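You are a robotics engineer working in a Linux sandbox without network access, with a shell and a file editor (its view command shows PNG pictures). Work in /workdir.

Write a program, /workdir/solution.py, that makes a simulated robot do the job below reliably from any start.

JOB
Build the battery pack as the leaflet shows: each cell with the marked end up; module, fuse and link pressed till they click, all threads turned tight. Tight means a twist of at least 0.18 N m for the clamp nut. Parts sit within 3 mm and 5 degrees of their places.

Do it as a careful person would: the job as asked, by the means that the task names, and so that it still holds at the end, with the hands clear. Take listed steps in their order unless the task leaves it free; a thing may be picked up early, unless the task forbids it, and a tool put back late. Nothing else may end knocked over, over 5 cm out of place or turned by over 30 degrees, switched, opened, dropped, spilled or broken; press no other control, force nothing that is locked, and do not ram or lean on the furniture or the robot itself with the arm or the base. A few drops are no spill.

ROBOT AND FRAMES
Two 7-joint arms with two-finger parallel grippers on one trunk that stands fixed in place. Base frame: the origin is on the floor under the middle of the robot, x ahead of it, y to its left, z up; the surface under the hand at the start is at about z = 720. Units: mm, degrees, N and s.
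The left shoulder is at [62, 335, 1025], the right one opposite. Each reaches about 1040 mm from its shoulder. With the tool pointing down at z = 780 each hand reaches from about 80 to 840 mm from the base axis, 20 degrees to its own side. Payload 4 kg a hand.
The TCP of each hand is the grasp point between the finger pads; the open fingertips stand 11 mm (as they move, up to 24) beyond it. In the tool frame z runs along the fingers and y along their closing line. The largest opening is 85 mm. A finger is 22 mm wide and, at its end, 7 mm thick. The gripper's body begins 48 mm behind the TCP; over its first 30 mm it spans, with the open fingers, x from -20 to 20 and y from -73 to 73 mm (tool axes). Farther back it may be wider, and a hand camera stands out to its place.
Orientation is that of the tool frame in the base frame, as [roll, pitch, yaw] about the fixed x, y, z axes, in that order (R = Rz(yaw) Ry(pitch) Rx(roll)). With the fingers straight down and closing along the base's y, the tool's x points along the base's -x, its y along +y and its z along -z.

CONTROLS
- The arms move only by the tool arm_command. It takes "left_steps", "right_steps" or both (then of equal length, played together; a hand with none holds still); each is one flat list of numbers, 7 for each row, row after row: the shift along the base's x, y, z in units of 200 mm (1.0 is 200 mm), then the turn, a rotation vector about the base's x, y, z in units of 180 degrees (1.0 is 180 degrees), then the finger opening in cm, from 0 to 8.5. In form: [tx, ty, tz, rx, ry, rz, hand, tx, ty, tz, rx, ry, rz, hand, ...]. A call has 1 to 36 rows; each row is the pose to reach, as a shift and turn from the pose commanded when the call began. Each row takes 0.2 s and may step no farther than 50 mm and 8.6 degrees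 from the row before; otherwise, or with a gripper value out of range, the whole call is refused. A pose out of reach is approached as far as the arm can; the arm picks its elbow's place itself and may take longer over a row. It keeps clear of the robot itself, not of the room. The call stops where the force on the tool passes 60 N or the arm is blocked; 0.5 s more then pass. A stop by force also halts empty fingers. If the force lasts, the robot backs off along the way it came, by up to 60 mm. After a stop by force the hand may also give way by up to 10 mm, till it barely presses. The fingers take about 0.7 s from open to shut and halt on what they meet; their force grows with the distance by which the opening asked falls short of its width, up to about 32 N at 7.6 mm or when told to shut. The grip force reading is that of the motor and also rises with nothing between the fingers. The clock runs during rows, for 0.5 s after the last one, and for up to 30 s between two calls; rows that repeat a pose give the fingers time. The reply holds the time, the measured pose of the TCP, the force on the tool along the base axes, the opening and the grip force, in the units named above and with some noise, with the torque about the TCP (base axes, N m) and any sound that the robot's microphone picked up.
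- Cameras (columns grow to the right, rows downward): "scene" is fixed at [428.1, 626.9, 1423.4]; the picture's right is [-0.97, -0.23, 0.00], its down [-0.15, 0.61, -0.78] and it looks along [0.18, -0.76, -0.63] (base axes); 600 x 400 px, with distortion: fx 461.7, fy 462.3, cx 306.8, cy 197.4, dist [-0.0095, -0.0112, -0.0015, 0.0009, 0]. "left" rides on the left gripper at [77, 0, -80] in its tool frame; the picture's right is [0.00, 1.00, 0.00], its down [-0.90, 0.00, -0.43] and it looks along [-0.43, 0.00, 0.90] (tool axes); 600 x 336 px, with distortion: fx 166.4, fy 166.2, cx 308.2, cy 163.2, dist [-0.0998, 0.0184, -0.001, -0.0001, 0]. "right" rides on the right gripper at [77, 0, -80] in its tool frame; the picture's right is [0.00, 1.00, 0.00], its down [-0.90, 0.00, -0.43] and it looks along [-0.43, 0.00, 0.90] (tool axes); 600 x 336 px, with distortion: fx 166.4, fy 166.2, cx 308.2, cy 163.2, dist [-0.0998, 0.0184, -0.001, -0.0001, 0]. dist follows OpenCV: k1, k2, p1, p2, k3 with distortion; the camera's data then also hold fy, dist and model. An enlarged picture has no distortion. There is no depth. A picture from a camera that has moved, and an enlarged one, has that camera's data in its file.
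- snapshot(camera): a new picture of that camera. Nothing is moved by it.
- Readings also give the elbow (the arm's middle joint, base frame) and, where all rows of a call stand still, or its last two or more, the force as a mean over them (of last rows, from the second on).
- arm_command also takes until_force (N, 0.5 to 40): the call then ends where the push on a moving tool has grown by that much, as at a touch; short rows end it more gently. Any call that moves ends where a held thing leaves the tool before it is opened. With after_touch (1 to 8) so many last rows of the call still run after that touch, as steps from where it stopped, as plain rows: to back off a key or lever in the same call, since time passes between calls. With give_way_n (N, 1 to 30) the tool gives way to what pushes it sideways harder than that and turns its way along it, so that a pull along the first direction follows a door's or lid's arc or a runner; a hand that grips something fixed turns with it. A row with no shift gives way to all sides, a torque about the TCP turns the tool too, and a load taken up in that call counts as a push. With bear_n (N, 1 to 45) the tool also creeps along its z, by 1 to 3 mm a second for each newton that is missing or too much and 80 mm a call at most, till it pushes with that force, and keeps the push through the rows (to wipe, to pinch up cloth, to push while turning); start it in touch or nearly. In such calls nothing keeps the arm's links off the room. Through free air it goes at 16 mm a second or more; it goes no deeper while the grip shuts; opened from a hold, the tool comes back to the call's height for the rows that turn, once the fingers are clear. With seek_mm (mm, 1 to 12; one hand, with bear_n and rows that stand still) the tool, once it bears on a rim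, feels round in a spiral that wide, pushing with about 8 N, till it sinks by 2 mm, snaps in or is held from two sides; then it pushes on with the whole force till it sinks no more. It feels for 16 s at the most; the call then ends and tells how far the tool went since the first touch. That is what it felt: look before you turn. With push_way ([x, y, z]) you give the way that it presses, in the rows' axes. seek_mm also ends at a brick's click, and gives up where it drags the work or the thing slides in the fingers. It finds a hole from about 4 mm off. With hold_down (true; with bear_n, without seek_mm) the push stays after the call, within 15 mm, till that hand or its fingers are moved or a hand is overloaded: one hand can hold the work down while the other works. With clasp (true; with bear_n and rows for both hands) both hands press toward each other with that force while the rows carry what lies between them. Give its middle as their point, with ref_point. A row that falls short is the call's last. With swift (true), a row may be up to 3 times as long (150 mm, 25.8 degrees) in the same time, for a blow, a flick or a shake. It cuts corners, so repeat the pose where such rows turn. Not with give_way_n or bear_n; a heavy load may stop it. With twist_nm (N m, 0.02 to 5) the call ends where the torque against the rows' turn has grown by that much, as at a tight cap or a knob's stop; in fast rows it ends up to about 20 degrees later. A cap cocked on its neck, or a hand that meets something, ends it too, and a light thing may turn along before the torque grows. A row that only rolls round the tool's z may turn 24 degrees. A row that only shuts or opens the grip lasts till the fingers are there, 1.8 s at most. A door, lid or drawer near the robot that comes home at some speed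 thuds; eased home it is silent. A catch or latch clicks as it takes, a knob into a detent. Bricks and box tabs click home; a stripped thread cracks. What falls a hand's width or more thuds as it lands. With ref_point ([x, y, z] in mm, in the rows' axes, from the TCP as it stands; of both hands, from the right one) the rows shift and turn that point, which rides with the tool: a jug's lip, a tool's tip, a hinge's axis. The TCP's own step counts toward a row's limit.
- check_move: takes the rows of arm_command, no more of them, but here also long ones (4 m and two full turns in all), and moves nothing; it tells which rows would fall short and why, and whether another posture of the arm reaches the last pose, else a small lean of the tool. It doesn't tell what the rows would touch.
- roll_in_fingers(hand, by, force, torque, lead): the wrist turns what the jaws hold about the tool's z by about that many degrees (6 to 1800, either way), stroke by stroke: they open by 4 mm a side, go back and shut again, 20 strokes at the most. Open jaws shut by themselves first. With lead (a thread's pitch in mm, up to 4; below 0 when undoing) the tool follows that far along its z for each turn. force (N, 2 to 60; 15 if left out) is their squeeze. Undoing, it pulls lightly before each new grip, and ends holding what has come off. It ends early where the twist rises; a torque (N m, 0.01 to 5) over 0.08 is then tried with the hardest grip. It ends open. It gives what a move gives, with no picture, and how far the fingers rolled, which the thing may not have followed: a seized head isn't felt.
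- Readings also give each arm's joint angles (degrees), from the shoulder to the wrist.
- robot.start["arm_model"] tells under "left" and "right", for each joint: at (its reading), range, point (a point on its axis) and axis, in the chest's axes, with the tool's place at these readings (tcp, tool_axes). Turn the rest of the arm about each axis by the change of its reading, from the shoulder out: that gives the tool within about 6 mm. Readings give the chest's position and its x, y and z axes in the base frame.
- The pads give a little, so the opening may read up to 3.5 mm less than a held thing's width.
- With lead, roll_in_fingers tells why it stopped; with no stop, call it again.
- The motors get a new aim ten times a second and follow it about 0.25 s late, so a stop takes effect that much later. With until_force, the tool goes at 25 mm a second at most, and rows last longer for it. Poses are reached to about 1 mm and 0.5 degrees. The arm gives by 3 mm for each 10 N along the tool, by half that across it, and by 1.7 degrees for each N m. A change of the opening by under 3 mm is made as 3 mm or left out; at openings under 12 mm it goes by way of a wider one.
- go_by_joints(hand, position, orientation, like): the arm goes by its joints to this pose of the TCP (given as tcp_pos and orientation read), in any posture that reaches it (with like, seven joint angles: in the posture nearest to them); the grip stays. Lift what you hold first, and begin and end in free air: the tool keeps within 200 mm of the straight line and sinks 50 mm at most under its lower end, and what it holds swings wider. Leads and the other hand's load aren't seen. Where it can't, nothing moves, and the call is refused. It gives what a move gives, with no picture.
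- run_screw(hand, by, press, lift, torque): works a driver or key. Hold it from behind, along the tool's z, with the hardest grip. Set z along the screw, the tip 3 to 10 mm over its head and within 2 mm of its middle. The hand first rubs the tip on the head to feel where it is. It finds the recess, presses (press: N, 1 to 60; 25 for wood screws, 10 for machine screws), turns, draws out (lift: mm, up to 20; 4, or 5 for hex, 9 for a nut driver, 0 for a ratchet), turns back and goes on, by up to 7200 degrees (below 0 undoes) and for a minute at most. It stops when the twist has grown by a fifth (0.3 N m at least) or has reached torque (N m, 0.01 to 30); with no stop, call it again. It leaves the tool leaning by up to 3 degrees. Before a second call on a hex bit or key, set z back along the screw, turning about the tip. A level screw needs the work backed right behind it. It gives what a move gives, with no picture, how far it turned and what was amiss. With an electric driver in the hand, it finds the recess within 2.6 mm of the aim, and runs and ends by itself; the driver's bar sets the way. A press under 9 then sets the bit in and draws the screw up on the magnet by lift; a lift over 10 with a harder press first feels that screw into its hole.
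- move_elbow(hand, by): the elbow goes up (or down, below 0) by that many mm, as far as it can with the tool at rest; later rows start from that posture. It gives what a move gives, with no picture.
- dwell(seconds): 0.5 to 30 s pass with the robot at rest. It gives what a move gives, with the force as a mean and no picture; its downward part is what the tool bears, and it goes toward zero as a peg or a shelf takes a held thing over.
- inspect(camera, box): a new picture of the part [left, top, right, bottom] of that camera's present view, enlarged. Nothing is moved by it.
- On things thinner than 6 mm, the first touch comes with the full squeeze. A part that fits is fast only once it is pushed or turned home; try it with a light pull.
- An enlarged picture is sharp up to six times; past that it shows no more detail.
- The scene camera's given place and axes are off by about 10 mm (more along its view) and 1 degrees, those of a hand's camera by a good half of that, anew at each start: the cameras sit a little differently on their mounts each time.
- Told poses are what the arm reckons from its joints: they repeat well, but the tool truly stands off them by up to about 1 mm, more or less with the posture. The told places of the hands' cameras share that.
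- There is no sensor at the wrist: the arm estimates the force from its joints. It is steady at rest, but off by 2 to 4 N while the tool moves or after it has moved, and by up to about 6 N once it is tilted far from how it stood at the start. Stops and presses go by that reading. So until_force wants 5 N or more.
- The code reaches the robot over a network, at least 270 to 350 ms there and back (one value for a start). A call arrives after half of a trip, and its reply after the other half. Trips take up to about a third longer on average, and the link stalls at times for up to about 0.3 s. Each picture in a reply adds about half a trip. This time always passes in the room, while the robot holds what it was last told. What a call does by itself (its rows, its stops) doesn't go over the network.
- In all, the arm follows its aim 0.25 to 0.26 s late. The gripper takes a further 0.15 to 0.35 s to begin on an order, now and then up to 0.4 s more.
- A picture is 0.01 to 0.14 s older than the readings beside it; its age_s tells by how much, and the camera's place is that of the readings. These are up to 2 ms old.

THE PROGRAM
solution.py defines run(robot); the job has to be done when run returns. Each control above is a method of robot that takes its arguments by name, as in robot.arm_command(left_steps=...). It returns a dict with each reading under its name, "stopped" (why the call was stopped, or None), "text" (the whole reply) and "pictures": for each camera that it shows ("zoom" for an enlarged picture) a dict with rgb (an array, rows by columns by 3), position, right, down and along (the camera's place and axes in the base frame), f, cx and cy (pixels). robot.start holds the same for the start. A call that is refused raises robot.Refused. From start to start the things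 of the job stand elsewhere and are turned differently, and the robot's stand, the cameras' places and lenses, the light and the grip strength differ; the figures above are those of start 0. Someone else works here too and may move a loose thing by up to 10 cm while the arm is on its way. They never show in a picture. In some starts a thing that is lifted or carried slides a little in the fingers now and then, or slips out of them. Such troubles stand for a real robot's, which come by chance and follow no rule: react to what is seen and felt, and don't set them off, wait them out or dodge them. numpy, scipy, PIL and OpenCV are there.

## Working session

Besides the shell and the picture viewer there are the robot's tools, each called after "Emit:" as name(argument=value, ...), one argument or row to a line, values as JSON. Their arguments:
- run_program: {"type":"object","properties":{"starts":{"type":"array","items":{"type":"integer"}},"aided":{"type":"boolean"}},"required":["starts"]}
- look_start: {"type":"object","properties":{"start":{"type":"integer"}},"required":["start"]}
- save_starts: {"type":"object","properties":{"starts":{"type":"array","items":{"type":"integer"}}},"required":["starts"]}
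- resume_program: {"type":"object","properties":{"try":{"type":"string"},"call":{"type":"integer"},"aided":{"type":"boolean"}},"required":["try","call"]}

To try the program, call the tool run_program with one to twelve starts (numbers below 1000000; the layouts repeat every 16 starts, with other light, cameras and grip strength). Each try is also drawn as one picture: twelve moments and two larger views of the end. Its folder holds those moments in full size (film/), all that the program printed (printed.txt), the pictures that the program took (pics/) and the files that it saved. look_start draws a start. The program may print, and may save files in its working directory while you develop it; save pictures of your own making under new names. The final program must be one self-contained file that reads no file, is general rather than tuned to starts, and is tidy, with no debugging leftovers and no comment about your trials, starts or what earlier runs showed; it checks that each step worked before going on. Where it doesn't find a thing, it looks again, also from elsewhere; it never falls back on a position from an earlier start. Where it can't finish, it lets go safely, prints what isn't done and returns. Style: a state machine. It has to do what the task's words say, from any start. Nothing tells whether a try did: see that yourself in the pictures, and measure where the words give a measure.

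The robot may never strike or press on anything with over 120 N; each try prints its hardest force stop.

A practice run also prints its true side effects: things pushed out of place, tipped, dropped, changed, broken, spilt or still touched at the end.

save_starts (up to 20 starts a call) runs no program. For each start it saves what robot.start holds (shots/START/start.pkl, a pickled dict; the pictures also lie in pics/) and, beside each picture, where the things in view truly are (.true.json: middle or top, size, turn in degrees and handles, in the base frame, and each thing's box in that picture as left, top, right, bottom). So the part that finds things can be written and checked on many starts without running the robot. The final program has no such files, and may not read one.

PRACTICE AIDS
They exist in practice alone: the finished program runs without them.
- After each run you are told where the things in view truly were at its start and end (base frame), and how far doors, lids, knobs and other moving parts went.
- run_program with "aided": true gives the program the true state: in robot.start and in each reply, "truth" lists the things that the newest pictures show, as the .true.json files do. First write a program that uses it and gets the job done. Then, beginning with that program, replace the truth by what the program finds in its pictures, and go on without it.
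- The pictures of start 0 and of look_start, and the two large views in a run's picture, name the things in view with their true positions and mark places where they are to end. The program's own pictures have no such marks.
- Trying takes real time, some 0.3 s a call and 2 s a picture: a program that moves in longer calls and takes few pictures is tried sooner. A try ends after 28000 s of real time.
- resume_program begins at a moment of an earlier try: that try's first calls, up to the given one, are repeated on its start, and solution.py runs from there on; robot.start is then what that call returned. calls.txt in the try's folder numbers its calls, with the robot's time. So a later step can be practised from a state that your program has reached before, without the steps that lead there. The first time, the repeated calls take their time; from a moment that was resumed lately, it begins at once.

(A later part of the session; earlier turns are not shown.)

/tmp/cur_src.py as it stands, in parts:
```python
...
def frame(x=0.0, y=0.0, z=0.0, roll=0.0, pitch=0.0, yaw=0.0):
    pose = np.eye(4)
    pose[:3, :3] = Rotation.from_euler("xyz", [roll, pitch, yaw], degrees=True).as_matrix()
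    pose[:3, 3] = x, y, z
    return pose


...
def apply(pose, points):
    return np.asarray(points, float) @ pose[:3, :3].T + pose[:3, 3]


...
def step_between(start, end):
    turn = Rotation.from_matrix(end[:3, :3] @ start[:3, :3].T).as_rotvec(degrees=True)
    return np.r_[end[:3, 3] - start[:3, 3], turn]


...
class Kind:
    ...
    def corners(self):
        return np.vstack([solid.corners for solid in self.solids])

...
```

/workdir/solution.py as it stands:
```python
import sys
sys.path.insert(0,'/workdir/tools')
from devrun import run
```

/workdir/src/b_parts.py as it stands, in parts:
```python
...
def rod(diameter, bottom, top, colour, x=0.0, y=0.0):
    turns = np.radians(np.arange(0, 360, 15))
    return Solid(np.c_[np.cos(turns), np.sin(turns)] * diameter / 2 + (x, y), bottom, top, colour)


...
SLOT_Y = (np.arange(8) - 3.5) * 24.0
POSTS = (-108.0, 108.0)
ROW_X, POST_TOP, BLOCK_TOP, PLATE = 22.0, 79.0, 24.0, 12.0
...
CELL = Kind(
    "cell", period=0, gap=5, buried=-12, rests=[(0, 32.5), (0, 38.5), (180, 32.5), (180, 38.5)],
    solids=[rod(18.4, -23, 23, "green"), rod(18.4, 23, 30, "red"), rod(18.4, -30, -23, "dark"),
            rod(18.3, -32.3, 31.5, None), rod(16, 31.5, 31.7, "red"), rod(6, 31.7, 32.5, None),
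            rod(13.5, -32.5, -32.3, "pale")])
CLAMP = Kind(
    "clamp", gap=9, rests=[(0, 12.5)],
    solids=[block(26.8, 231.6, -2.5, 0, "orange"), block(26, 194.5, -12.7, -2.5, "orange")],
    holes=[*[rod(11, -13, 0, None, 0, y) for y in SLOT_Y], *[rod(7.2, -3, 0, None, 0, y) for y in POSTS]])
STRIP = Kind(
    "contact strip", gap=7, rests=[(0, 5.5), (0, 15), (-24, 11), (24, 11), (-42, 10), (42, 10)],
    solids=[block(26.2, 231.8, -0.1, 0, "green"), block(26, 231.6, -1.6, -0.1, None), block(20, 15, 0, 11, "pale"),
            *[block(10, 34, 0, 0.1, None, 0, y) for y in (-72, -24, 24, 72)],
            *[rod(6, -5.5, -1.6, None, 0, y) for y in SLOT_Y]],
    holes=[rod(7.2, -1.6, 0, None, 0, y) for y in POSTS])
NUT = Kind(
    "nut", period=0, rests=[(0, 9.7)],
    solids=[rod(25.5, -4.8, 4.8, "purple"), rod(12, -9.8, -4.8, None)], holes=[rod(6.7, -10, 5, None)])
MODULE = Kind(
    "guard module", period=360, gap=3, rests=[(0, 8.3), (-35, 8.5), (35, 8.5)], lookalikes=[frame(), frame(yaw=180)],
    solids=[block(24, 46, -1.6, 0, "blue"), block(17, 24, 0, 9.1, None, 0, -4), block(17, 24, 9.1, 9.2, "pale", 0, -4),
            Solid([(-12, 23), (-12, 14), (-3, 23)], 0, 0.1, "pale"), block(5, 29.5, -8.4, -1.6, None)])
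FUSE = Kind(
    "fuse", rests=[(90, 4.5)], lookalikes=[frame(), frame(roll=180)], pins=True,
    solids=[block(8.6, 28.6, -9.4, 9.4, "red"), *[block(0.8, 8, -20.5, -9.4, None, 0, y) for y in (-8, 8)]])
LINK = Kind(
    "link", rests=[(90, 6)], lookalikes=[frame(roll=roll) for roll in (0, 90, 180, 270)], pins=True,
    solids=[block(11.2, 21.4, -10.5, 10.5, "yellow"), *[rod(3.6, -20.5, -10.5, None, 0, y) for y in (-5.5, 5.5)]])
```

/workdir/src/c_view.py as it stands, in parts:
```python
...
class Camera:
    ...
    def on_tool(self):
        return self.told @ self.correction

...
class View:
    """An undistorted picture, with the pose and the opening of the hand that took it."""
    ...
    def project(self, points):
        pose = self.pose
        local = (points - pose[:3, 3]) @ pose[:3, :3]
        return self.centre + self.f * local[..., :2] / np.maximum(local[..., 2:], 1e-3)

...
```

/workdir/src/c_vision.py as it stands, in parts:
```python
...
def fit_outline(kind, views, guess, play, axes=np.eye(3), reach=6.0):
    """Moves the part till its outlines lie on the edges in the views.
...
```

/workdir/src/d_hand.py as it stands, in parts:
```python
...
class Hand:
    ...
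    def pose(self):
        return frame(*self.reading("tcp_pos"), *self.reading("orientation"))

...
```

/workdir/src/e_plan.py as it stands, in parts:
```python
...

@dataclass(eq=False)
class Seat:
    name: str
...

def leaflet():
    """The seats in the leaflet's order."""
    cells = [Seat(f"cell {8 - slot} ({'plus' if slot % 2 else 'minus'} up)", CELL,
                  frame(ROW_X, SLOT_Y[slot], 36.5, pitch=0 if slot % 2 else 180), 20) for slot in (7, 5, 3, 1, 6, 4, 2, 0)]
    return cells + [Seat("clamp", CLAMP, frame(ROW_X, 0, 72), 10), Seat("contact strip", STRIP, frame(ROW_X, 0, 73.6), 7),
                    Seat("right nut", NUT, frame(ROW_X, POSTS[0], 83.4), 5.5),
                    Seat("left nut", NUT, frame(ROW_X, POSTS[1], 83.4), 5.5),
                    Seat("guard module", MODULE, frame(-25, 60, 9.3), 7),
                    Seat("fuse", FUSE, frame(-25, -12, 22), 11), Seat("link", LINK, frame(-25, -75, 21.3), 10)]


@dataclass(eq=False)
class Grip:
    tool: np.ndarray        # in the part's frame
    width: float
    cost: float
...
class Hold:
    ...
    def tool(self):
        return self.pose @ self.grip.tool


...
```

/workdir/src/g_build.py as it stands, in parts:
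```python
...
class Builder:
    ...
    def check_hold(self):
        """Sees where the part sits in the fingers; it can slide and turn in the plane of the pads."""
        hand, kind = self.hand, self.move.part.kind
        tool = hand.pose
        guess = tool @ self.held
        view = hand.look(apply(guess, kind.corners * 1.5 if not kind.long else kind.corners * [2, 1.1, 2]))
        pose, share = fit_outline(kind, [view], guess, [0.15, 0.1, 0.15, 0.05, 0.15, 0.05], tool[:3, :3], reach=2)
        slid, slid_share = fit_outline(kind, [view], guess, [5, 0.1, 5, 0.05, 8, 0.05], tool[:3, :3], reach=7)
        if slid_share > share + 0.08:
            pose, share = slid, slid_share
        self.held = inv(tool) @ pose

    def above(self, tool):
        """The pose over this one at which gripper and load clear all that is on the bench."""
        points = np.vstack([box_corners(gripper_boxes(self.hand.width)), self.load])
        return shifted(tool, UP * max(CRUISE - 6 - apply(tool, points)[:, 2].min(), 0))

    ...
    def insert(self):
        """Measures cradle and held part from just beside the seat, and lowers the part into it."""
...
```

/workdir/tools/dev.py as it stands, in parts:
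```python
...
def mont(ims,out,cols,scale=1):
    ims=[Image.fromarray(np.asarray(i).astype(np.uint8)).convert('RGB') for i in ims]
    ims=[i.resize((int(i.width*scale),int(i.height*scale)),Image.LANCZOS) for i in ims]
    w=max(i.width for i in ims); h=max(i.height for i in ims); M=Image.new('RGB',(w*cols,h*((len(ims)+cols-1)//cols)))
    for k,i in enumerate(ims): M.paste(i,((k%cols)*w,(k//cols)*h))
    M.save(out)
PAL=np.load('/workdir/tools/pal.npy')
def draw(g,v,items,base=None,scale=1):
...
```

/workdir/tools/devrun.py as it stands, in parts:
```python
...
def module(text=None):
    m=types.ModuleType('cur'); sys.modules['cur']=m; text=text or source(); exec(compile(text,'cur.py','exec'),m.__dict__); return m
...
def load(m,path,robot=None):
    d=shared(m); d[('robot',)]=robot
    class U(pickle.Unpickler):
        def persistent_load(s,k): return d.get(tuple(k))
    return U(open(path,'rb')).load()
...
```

```bash
cd /workdir; cat src/f_world.py tools/devrun.py tools/opt.sh tools/dev.py
```

```text
# ---------------------------------------------------------------- what is known, and what to move next

class World:
    def __init__(self, hands):
        self.hands, self.seats, self.loose = hands, leaflet(), []
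        self.bench = self.cradle = None

    def pose_of(self, seat):
        return self.cradle.pose @ seat.pose

    def built(self):
        return [self.cradle] + [Part(seat.kind, self.pose_of(seat)) for seat in self.seats if seat.filled]

    def obstacles(self, *without):
        parts = [part for part in self.built() + self.loose if part not in without]
        return np.vstack([self.bench.boards, self.bench.wood] + [part.points for part in parts])

    def take_stock(self, views):
        """Finds the fixed things and as many loose parts of each kind as there are empty seats."""
        self.bench, self.loose = Bench(views), []
        wanted = [seat.kind for seat in self.seats if not seat.filled]
        for kind in dict.fromkeys(wanted):
            found = find_loose(kind, views, self.bench, self.built(), wanted.count(kind))
            self.loose += [part for _, part in found[:wanted.count(kind)]]

    def lying_on(self, part):
        """The loose parts that would be lifted with this one."""
        def over(other):
            points = apply(inv(part.pose), other.points)
            return sum(np.sum(solid.depth(points - drop * part.pose[2, :3]) > 1.5) for drop in range(4, 30, 4)
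                       for solid in part.kind.solids[:2])

        return [other for other in self.loose if other is not part and other.pose[2, 3] > part.pose[2, 3] - 3 and over(other) > 3]

    def rest_for(self, kind, pose):
        """The usual rest of this kind that is nearest to the pose."""
        rests = [rest for rest in kind.rests if rest[0] % 90 == 0]
        return min(rests, key=lambda rest: (abs(rest[0] - angle(pose[:3, 2], UP)) // 20, rest[1]))

    def move_aside(self, part, keep_free):
        """A move that takes a part to a free spot, clear of the given points."""
        planner = Planner(self.hands, part.kind, self.obstacles(part))
        picks = planner.holds(part.pose, PICK_STROKE)
        spots = Planner(self.hands, part.kind, np.vstack([planner.obstacles, keep_free]))
        return planner.staged(part, picks, spots.free_poses(self.bench, *self.rest_for(part.kind, part.pose)))

    def next_move(self, seat):
        """The move that fills the seat or, if there is none, one that leads to it."""
        goal, kind = self.pose_of(seat), seat.kind
        parts = [part for part in self.loose if part.kind is kind]
        if not parts:
            raise Setback(f"no loose {kind.name} is to be seen")
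        free = [part for part in parts if not self.lying_on(part)]
        planners = {part: Planner(self.hands, kind, self.obstacles(part)) for part in free}
        picks = {part: planners[part].holds(part.pose, PICK_STROKE) for part in free}
        places = Planner(self.hands, kind, self.obstacles(*parts[:len(parts) == 1])).places(goal)
        move = cheapest(Planner.direct(part, picks[part], places) for part in free)
        if kind is CELL and not move:
            turned = [part for part in free if part.pose[:3, 2] @ goal[:3, 2] < 0.5]
            same = len(free) - len(turned)
            move = not same and cheapest(planners[part].handed_over(part, picks[part], places) for part in turned)
        if move:
            move.seat = seat
        if not move or move.cost > 6 and not move.meeting:
            rest = self.rest_for(kind, goal)
            easiest = sorted((part for part in free if picks[part] and (kind is not CELL or part.pose[:3, 2] @ goal[:3, 2] > -0.5)),
                             key=lambda part: picks[part][0].cost)
            move = cheapest([move] + [planners[part].staged(part, picks[part], planners[part].free_poses(self.bench, *rest), places)
                                      for part in easiest[:1] if places])
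        return move or self.clearing_move(parts, goal)

    def cradle_move(self):
        """A move that brings both posts under an upright hand, or clears its way; None if they are."""
        def strain(pose):
            tools = [pose @ shifted(seat.pose, UP * 20) @ NUT.spins @ GRIPS[NUT][0].tool
                     for seat in self.seats if seat.kind is NUT and not seat.filled]
            return max(min(hand.strain(each).min() for hand in self.hands) for each in tools)

        def gap(points, pose):
            return box_distance(np.array([[(-43, -120, -PLATE), (47, 120, 200)]]), apply(inv(pose), points))

        now = self.cradle.pose
        if strain(now) < 1.0:
            return None
        options = []
        for shift in grid(spaced(-110, 0, 10), spaced(-60, 60, 10), [0]):
            way = [shifted(now, shift * share) for share in (0.3, 0.6, 1)]
            if strain(way[-1]) < strain(now) - 0.3 and min(gap(self.bench.wood, pose) for pose in way) > 8:
                blockers = [part for part in self.loose if min(gap(part.points, pose) for pose in way) < 8
                            or gap(part.points, way[-1]) < min(32, gap(part.points, now))]
                options.append((2 * strain(way[-1]) + norm(shift) / 50 + 0.7 * len(blockers), way, blockers))
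        for _, way, blockers in sorted(options, key=lambda option: option[0])[:6]:
            if blockers:
                move = self.move_aside(blockers[0], np.vstack([apply(pose, CRADLE.points) for pose in way]))
            else:
                around = np.vstack([self.obstacles(self.cradle), apply(now, CRADLE.solids[-3].corners)])
                planner = Planner(self.hands, CRADLE, around)
                move = planner.direct(self.cradle, planner.holds(now, PICK_STROKE),
                                      Planner(self.hands, CRADLE, self.bench.wood).holds(way[-1], PICK_STROKE))
            if move:
                return move
        return None

    def clearing_move(self, parts, goal):
        """A move that takes away what lies on or next to one of these parts."""
        for part in parts:
            tree = cKDTree(part.points[:, :2])
            gaps = {other: tree.query(other.points[:, :2])[0].min() for other in self.loose if other is not part}
            for other in self.lying_on(part) or sorted((other for other in gaps if gaps[other] < 35), key=gaps.get):
                move = self.move_aside(other, np.vstack([part.points, other.points]))
                if move:
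                    return move
        raise Setback(f"no way was found to hold the {parts[0].kind.name}")
"""Dev harness: logs calls, views and fits; checkpoints the Builder at each state; resumes."""
import sys,os,pickle,types,time,re,json,traceback
sys.path.insert(0,'/workdir/tools')
from dev import source
import numpy as np
np.set_printoptions(precision=2,suppress=True,linewidth=200)
def module(text=None):
    m=types.ModuleType('cur'); sys.modules['cur']=m; text=text or source(); exec(compile(text,'cur.py','exec'),m.__dict__); return m
def shared(m):
    d={('kind',k.name):k for k in m.GRIPS}
    d.update({('grip',k.name,i):g for k in m.GRIPS for i,g in enumerate(m.GRIPS[k])}); return d
def dump(m,obj,path,robot=None):
    ids={id(v):k for k,v in shared(m).items()}
    if robot is not None: ids[id(robot)]=('robot',)
    class P(pickle.Pickler):
        def persistent_id(s,o): return ids.get(id(o))
    with open(path,'wb') as f: P(f,4).dump(obj)
def load(m,path,robot=None):
    d=shared(m); d[('robot',)]=robot
    class U(pickle.Unpickler):
        def persistent_load(s,k): return d.get(tuple(k))
    return U(open(path,'rb')).load()
class Proxy:
    def __init__(s,r,log,n=0): s.r,s.log,s.n=r,log,n; s.start=r.start; s.Refused=r.Refused; s.truth=r.start.get('truth'); s.t=0
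    def __getattr__(s,name):
        def call(**k):
            s.n+=1
            try: rep=getattr(s.r,name)(**k)
            except s.r.Refused as e: s.log('  #%d %s REFUSED %s'%(s.n,name,e)); raise
            s.t=rep.get('time_s',s.t)
            if rep.get('truth'): s.truth=rep['truth']
            if name in('inspect','check_move'):
                if 'fall short' in rep['text']: s.log('  #%d check: %s'%(s.n,rep['text'][:200].replace('\n',' ')))
                return rep
            h=k.get('hand') or ('left' if 'left_steps' in k else 'right')
            o={a:b for a,b in k.items() if not a.endswith('steps') and a not in('hand','like','orientation','push_way')}
            extra=[l for l in rep['text'].split('\n') if not re.match(r'(time_s|left_|right_|chest)',l) and l.strip()]
            s.log('  #%d t%.0f %s %s%s p%s w%.1f F%s %s'%(s.n,s.t,h[0],'' if name=='arm_command' else name,o or '',np.array(rep[h+'_tcp_pos']),rep[h+'_width'],np.array(rep[h+'_force']),' | '.join(extra)[:400]))
            rep.pop('pictures',None); return rep
        return call
def run(robot):
    text=source(); open('cur.py','w').write(text); m=module(text); F=open('log.txt','w')
    def log(*a): print(*a,file=F,flush=True)
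    opt=json.load(open('/workdir/tools/opt.json')); os.makedirs('ck',exist_ok=True); os.makedirs('fits',exist_ok=True)
    px=Proxy(robot,log,opt.get('call',0))
    if opt.get('resume'):
        b,name=load(m,'/workdir/runs/%s/ck/%d.pkl'%(opt['resume'],opt['call']),px)
    else: b,name=m.Builder(px),'unfold'
    m.LOG,m.PX=log,px
    def wrapfit(fn):
        f=getattr(m,fn)
        def g(kind,views,guess,play,*a,**k):
            r=f(kind,views,guess,play,*a,**k)
            if len(views)<=3 and not(fn=='fit_outline' and sys._getframe(1).f_code.co_name=='fit_part'):
                g.n+=1; tag='%d_%s%d'%(px.n,fn[4],g.n); who=sys._getframe(1).f_code.co_name
                ax=a[0] if a else np.eye(3); st=m.step_between(guess,r[0]); st=np.r_[st[:3]@ax,st[3:]@ax]
                c=m.apply(r[0],(kind.corners.min(0)+kind.corners.max(0))/2); tr=[t for t in px.truth or [] if t['name'].endswith(kind.name.split()[-1])]
                t=min(tr,key=lambda t:np.linalg.norm(t['centre']-c)) if tr else None
                log('  fit',tag,who,kind.name,'step',st,np.array(r[1:]),'err %s tilt %.1f/%s'%(c-t['centre'],m.angle(r[0][:3,2],m.UP),t['tilt']) if t else '')
                for v in views: v.__dict__.pop('colours',None) if False else None
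                dump(m,dict(kind=kind,views=[{k_:x for k_,x in v.__dict__.items() if k_!='colours'} for v in views],guess=guess,play=play,a=a,k=k,r=r,truth=t,who=who),'fits/%s.pkl'%tag)
            return r
        g.n=0; setattr(m,fn,g)
    wrapfit('fit_outline'); wrapfit('fit_part')
    sl=m.sight_label
    def sight(view,near):
        r=sl(view,near); log('  label',None if r is None else (len(r[1]),m.step_between(near,r[0])[[0,1,2,5]]))
        if r is None or len(r[1])<7: dump(m,dict(view={k_:x for k_,x in view.__dict__.items() if k_!='colours'},near=near),'fits/%d_label.pkl'%px.n)
        return r
    m.sight_label=sight
    def desc(h): return '%s%+d/%d:%.1f'%(h.hand.name[0],h.grip.lean,(m.swing_and_twist(h.tool)[1]+180)%360-180,h.cost)
    def hook(state):
        nm=state.__name__; mv=b.move
        log('%s #%d t%.0f'%(nm.upper(),px.n,px.t),*(['%s>%s'%(mv.part.kind.name,mv.seat.name if mv.seat else mv.place.pose[:2,3]),mv.part.pose[:3,3],desc(mv.pick),desc(mv.place)] if nm in('fetch','draw_cradle') else []))
        if nm in('choose','insert','hand_over','recover','tighten','press'): dump(m,(b,nm),'ck/%d.pkl'%px.n,px)
        if nm=='choose' and sum(s.filled for s in b.world.seats)>=opt.get('stop',99): return False
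        return True
    def pr(*a): log('PRINT',*a); print(*a)
    m.print=pr
    states=[n for n in vars(m.Builder) if n in m.STATES] if hasattr(m,'STATES') else opt['states']
    for n in states:
        def mk(f):
            def w(self):
                if sys._getframe(1).f_code.co_name=='run' and not hook(f): return None
                return f(self)
            w.__name__=f.__name__; return w
        setattr(m.Builder,n,mk(getattr(m.Builder,n)))
    if name!='unfold': m.Builder.unfold=lambda self: getattr(self,name)
    try: b.run()
    except Exception: log(traceback.format_exc()); print(traceback.format_exc()[-600:])
    log('END t%.0f'%px.t,[s.name for s in b.world.seats if not s.filled])
#!/bin/bash
# usage: opt.sh [stop N] [resume RUN CALL]; also installs the dev solution.py
python3 - "$@" <<'P'
import sys,json,re
a=sys.argv[1:]; o={}
if 'stop' in a: o['stop']=int(a[a.index('stop')+1])
if 'resume' in a: o['resume']=a[a.index('resume')+1]; o['call']=int(a[a.index('resume')+2])
s=open('/workdir/src/g_build.py').read(); o['states']=re.findall(r'    def (\w+)\(self\)',s[s.index('# -- states'):])
json.dump(o,open('/workdir/tools/opt.json','w'))
open('/workdir/solution.py','w').write("import sys\nsys.path.insert(0,'/workdir/tools')\nfrom devrun import run\n")
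P
import sys,pickle,glob,json,os
import numpy as np
from PIL import Image, ImageDraw
np.set_printoptions(precision=1,suppress=True,linewidth=200)
def source(parts=None):
    fs=sorted(glob.glob('/workdir/src/[a-y]_*.py'))
    return ''.join(open(f).read() for f in fs if parts is None or os.path.basename(f)[0] in parts)
def load_src(g,parts=None):
    open('/tmp/cur_src.py','w').write(source(parts)); exec(compile(source(parts),'/tmp/cur_src.py','exec'),g)
SURVEYS=[f'/workdir/runs/012_start{s}' for s in (0,17,34,68,85,102,119,136,153,171)]+[f'/workdir/runs/013_start{s}' for s in (189,202,223)]
def survey(g,path):
    d=pickle.load(open(path+'/log.pkl','rb'))
    class R: start=d['start']
    hands={n:g['Hand'](R,n) for n in('left','right')}; views=[]
    for l in d['log']:
        v=g['View'].__new__(g['View']); v.__dict__.update(l['view']); v.camera=hands[l['hand']].camera; v.kind=l['kind']; v.hand=l['hand']; views.append(v)
    lay=int(path.split('start')[1])%16; T={}
    for t in d['start']['truth']: T[(t['name'],tuple(t['centre']))]=t
    return hands,views,list(T.values())
def mont(ims,out,cols,scale=1):
    ims=[Image.fromarray(np.asarray(i).astype(np.uint8)).convert('RGB') for i in ims]
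    ims=[i.resize((int(i.width*scale),int(i.height*scale)),Image.LANCZOS) for i in ims]
    w=max(i.width for i in ims); h=max(i.height for i in ims); M=Image.new('RGB',(w*cols,h*((len(ims)+cols-1)//cols)))
    for k,i in enumerate(ims): M.paste(i,((k%cols)*w,(k//cols)*h))
    M.save(out)
PAL=np.load('/workdir/tools/pal.npy')
def draw(g,v,items,base=None,scale=1):
    import cv2
    im=np.ascontiguousarray((v.rgb if base is None else base).copy())
    if scale!=1: im=cv2.resize(im,None,fx=scale,fy=scale,interpolation=cv2.INTER_CUBIC)
    for kind,pose,col in items:
        for s in kind.solids:
            px=(v.project(g['apply'](pose,s.corners))+.5)*scale-.5
            if np.abs(px).max()<1e4: cv2.polylines(im,[cv2.convexHull((px*16).astype(np.int32))],True,col,1,cv2.LINE_AA,4)
    return im
```

```bash
cd /workdir; cat > tools/showfit.py <<'E'
"""showfit.py RUN tag [tag...] : draws guess (white) and result (magenta) on the views"""
import sys; sys.path.insert(0,'/workdir/tools')
import devrun,dev,numpy as np,glob
m=devrun.module(); g=vars(m)
def loadfit(p):
    d=devrun.load(m,p); vs=[]
    for x in d.get('views',[d.get('view')]):
        v=m.View.__new__(m.View); v.__dict__.update(x); vs.append(v)
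    d['views']=vs; return d
if __name__=='__main__':
    ims=[]
    for tag in sys.argv[2:]:
        if tag.startswith('-'): continue
        d=loadfit(glob.glob(f'/workdir/runs/{sys.argv[1]}*/fits/{tag}*.pkl')[0])
        for v in d['views']:
            if 'kind' in d: ims.append(dev.draw(g,v,[(d['kind'],d['guess'],(255,255,255)),(d['kind'],d['r'][0],(255,0,255))]))
            else: ims.append(dev.draw(g,v,[(m.CRADLE,d['near'],(255,255,255))]))
            if '-r' in sys.argv: ims.append(v.rgb)
            if '-c' in sys.argv: ims.append(dev.PAL[v.colours])
    dev.mont(ims,'/tmp/fit.png',3 if '-r' in sys.argv and '-c' in sys.argv else 2)
E
python3 tools/showfit.py 015 87_o2 106_o4 126_o6 -r -c
```

```text
(no output)
```

View /tmp/fit.png

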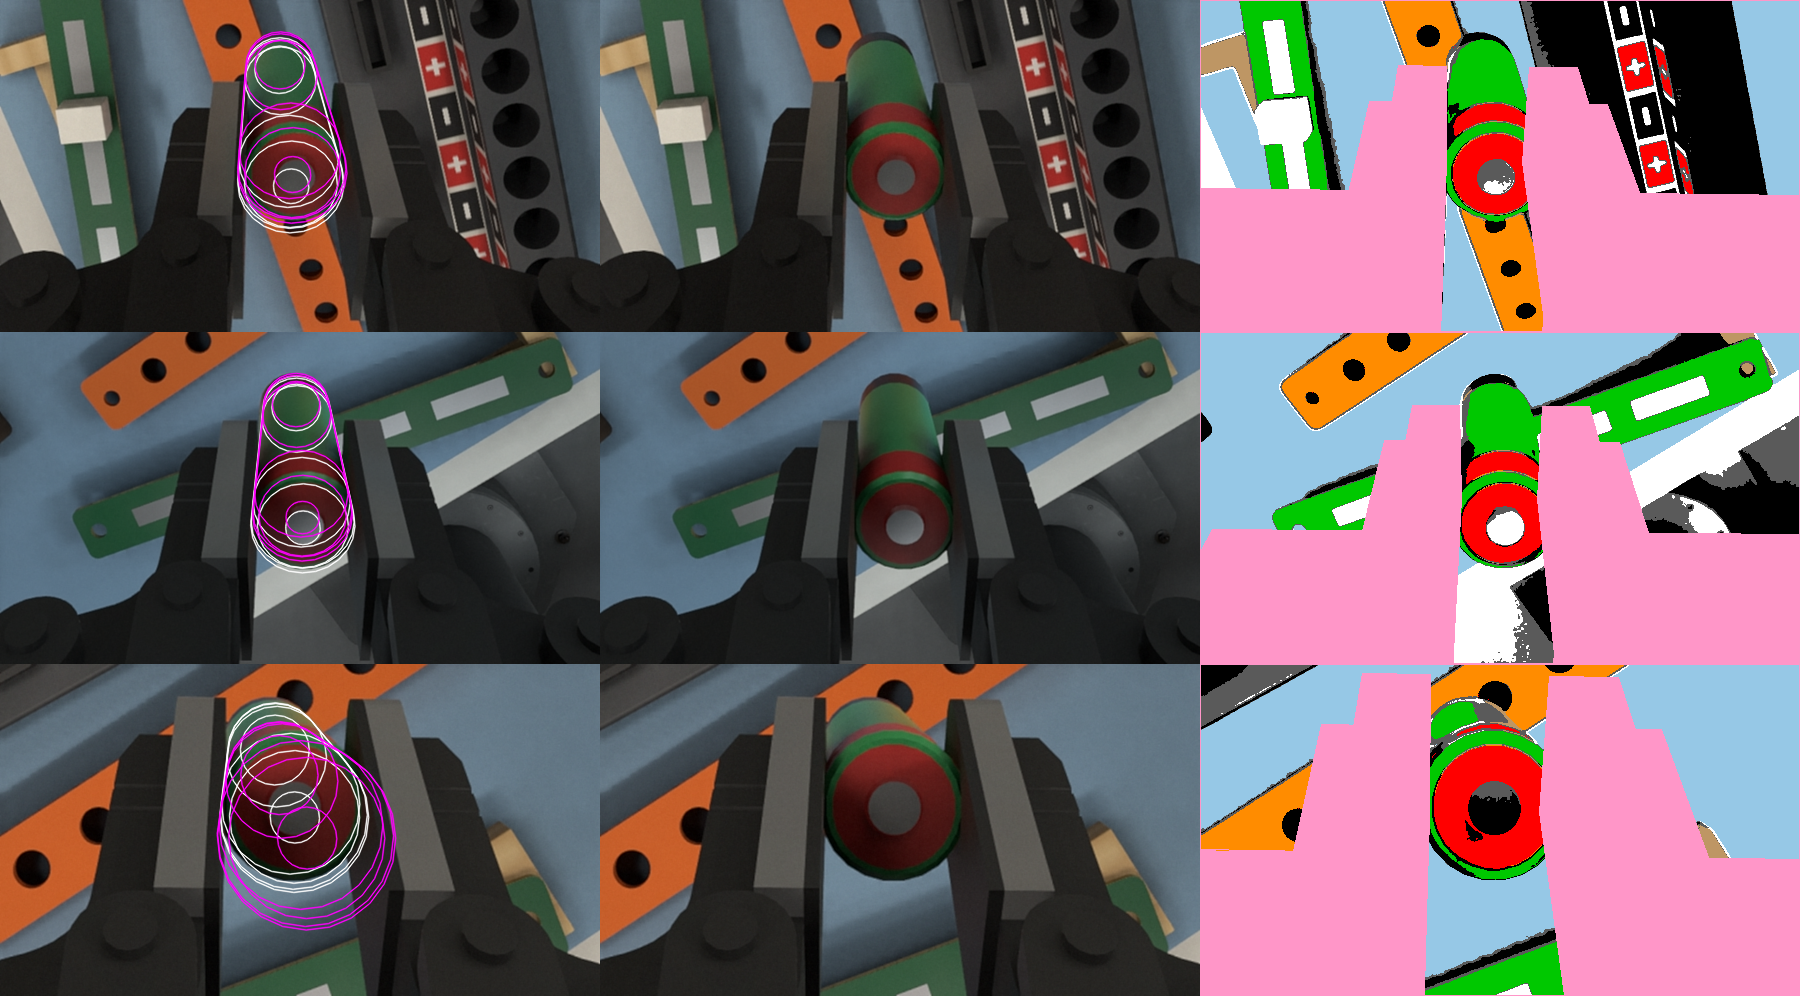

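```bash
cd /workdir; python3 - <<'E'
import re
p='src/e_plan.py'; s=open(p).read()
a=s.index('def leaflet():'); b=s.index('@dataclass(eq=False)\nclass Grip')
s=s[:a]+'''def leaflet():
    """The seats in the leaflet's order."""
    cells = [Seat(f"cell {8 - slot} ({'plus' if slot % 2 else 'minus'} up)", CELL,
                  frame(ROW_X, SLOT_Y[slot], 32.3, pitch=0 if slot % 2 else 180), 24)
             for slot in (7, 5, 3, 1, 6, 4, 2, 0)]
    return cells + [Seat("clamp", CLAMP, frame(ROW_X, 0, 67.3), 14.5),
                    Seat("contact strip", STRIP, frame(ROW_X, 0, 69), 12),
                    Seat("right nut", NUT, frame(ROW_X, POSTS[0], 78.8), 10),
                    Seat("left nut", NUT, frame(ROW_X, POSTS[1], 78.8), 10),
                    Seat("guard module", MODULE, frame(-25, 60, 9.3), 7),
                    Seat("fuse", FUSE, frame(-25, -12, 22), 11),
                    Seat("link", LINK, frame(-25, -75, 21.3), 10)]


'''+s[b:]
open(p,'w').write(s)
p='src/b_parts.py'; s=open(p).read()
s=s.replace('''            rod(18.3, -32.3, 31.5, None), rod(16, 31.5, 31.7, "red"), rod(6, 31.7, 32.5, None),
            rod(13.5, -32.5, -32.3, "pale")])''','''            rod(18.4, 30, 31.5, "green"), rod(18.4, -32.3, -30, "green"), rod(16, 31.5, 31.7, "red"),
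            rod(6, 31.7, 32.5, None), rod(13.5, -32.5, -32.3, "pale")])''')
open(p,'w').write(s)
p='src/g_build.py'; s=open(p).read()
a=s.index('        pose, share = fit_outline(kind, [view], guess, [0.15'); b=s.index('    def above(self')
s=s[:a]+'''        pose, share = fit_outline(kind, [view], guess, [0.1, 0.3, 0.1, 0.05, 0.15, 0.05], tool[:3, :3], reach=2)
        self.held = inv(tool) @ pose

'''+s[b:]
open(p,'w').write(s)
E
cat > /tmp/t1.py <<'E'
import sys; sys.path.insert(0,'/workdir/tools')
from showfit import *
ims=[]
for tag in ('87_o2','106_o4','126_o6'):
    d=loadfit(glob.glob(f'/workdir/runs/015*/fits/{tag}*.pkl')[0]); v=d['views'][0]; ax=d['a'][0]
    for play,reach in(([0.1,0.3,0.1,.05,.15,.05],2),([1,1,1,.05,.15,.05],2),([5,1,5,.05,8,.05],3),([5,1,5,.05,8,.05],7)):
        p,sh=m.fit_outline(m.CELL,[v],d['guess'],play,ax,reach); st=m.step_between(d['guess'],p); print(tag,play,np.r_[st[:3]@ax,st[3:]@ax],round(sh,2))
    ims.append(dev.draw(g,v,[(m.CELL,p,(255,0,255))]))
dev.mont(ims,'/tmp/fit.png',3)
E
python3 /tmp/t1.py
```

```text
87_o2 [0.1, 0.3, 0.1, 0.05, 0.15, 0.05] [-0.01  0.82 -0.   -0.01 -0.07 -0.  ] 0.39
87_o2 [1, 1, 1, 0.05, 0.15, 0.05] [-0.82  1.38  0.78  0.01 -0.07  0.  ] 0.36
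87_o2 [5, 1, 5, 0.05, 8, 0.05] [ 0.41  1.04  0.97 -0.   -3.   -0.  ] 0.61
87_o2 [5, 1, 5, 0.05, 8, 0.05] [-0.06  1.16  1.63 -0.   -2.9  -0.  ] 0.53
106_o4 [0.1, 0.3, 0.1, 0.05, 0.15, 0.05] [-0.03  0.72 -0.01 -0.01 -0.08 -0.  ] 0.28
106_o4 [1, 1, 1, 0.05, 0.15, 0.05] [-1.49  1.08  0.22  0.   -0.07  0.  ] 0.32
106_o4 [5, 1, 5, 0.05, 8, 0.05] [-4.22  0.88  5.74  0.   -2.52 -0.  ] 0.48
106_o4 [5, 1, 5, 0.05, 8, 0.05] [-4.7   0.94  6.45  0.   -2.45  0.  ] 0.47
126_o6 [0.1, 0.3, 0.1, 0.05, 0.15, 0.05] [-0.01  0.03 -0.    0.    0.    0.  ] 0.21
126_o6 [1, 1, 1, 0.05, 0.15, 0.05] [-1.32  1.42 -0.64  0.   -0.04  0.  ] 0.37
126_o6 [5, 1, 5, 0.05, 8, 0.05] [-2.89  1.68  0.41 -0.   -5.2  -0.  ] 0.54
126_o6 [5, 1, 5, 0.05, 8, 0.05] [-3.12  1.64  0.78 -0.   -5.15 -0.  ] 0.53
```

```bash
cd /workdir; cat > /tmp/t1.py <<'E'
import sys; sys.path.insert(0,'/workdir/tools')
from showfit import *
ims=[]
for tag in ('87_o2','106_o4','126_o6'):
    d=loadfit(glob.glob(f'/workdir/runs/015*/fits/{tag}*.pkl')[0]); v=d['views'][0]; ax=d['a'][0]
    im=dev.draw(g,v,[],scale=3); import cv2
    for s in m.CELL.solids:
        for ring in s.corners.reshape(2,-1,3)[1:]:
            for q in (v.project(m.apply(d['guess'],ring))+.5)*3-.5: cv2.circle(im,tuple(int(x) for x in q),2,(255,255,0),-1)
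    ims.append(np.clip(im[60:760,620:1180]*1.6,0,255)); print(d['truth'])
dev.mont(ims,'/tmp/fit.png',3)
E
python3 /tmp/t1.py
```

```text
{'name': 'pack cell', 'centre': [609.0, -29.0, 865.0], 'size': [18.0, 18.0, 65.0], 'yaw': -179.0, 'tilt': 1, 'foot_top_z': [832.0, 897.0]}
{'name': 'pack cell', 'centre': [567.0, -76.0, 864.0], 'size': [18.0, 18.0, 65.0], 'yaw': 169.0, 'tilt': 1, 'foot_top_z': [832.0, 897.0]}
{'name': 'pack cell', 'centre': [589.0, -126.0, 865.0], 'size': [18.0, 18.0, 65.0], 'yaw': -55.0, 'tilt': 1, 'foot_top_z': [832.0, 898.0]}
```

View /tmp/fit.png

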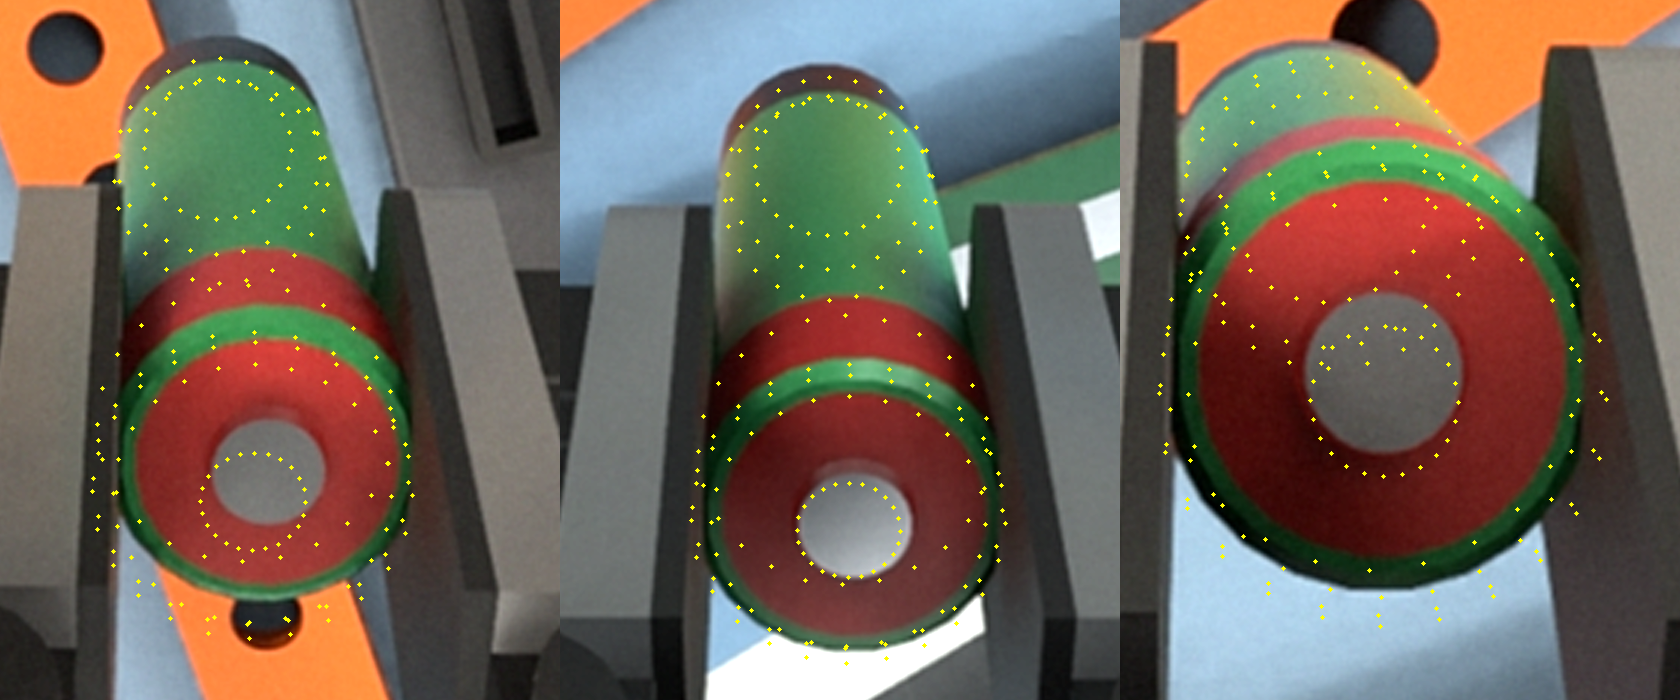

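```bash
cd /workdir; cat > /tmp/t1.py <<'E'
import sys; sys.path.insert(0,'/workdir/tools')
from showfit import *
import cv2
ims=[]
b,nm=devrun.load(m,'/workdir/runs/015_start3/ck/76.pkl')
for h in b.hands: print(h.name,h.label_height,m.step_between(np.eye(4),h.camera.correction),h.camera.on_tool[:3,3],h.camera.f)
for tag in ('79_p1','98_p2','118_p3'):
    d=loadfit(glob.glob(f'/workdir/runs/015*/fits/{tag}*.pkl')[0]); v=d['views'][0]
    im=dev.draw(g,v,[],scale=3); P=d['r'][0]
    for s in m.CELL.solids:
        for ring in s.corners.reshape(2,-1,3)[1:]:
            for q in (v.project(m.apply(P,ring))+.5)*3-.5: cv2.circle(im,tuple(int(x) for x in q),2,(255,255,0),-1)
    c=((v.project(P[None,:3,3])[0]+.5)*3).astype(int)
    ims.append(np.clip(im[max(c[1]-300,0):c[1]+400,c[0]-280:c[0]+280]*1.3,0,255)); print(v.f,v.centre,v.rgb.shape)
dev.mont(ims,'/tmp/fit.png',3)
for tag in ('87_o2','106_o4','126_o6'):
    d=loadfit(glob.glob(f'/workdir/runs/015*/fits/{tag}*.pkl')[0]); v=d['views'][0]; print(v.f,v.centre,m.apply(m.inv(v.pose)@d['guess'],[0,0,31.5]),m.apply(m.inv(v.tool),v.pose[:3,3]))
E
python3 /tmp/t1.py
```

```text
left 733.0774258691816 [-2.49 -2.88  1.79 -0.59 -0.52 -0.29] [ 77.59  -2.56 -78.07] 166.4
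right 731.5294158207845 [-6.23 -1.08  0.76  0.13 -0.12 -0.61] [ 77.    -6.4  -78.28] 166.4
827.6 [266.5  73.4] (332, 600, 3)
872.2 [280.2  78. ] (332, 600, 3)
954.7 [263.8 -40.9] (332, 600, 3)
615.6 [257.1  -9.2] [  5.76  33.35 106.22] [ 77.5   -5.94 -78.36]
613.7 [278.   -4.2] [  4.29  34.8  107.97] [ 80.01  -3.51 -78.55]
876.0 [239.4 -95.8] [  6.73  30.53 108.01] [ 77.42  -6.82 -78.14]
```

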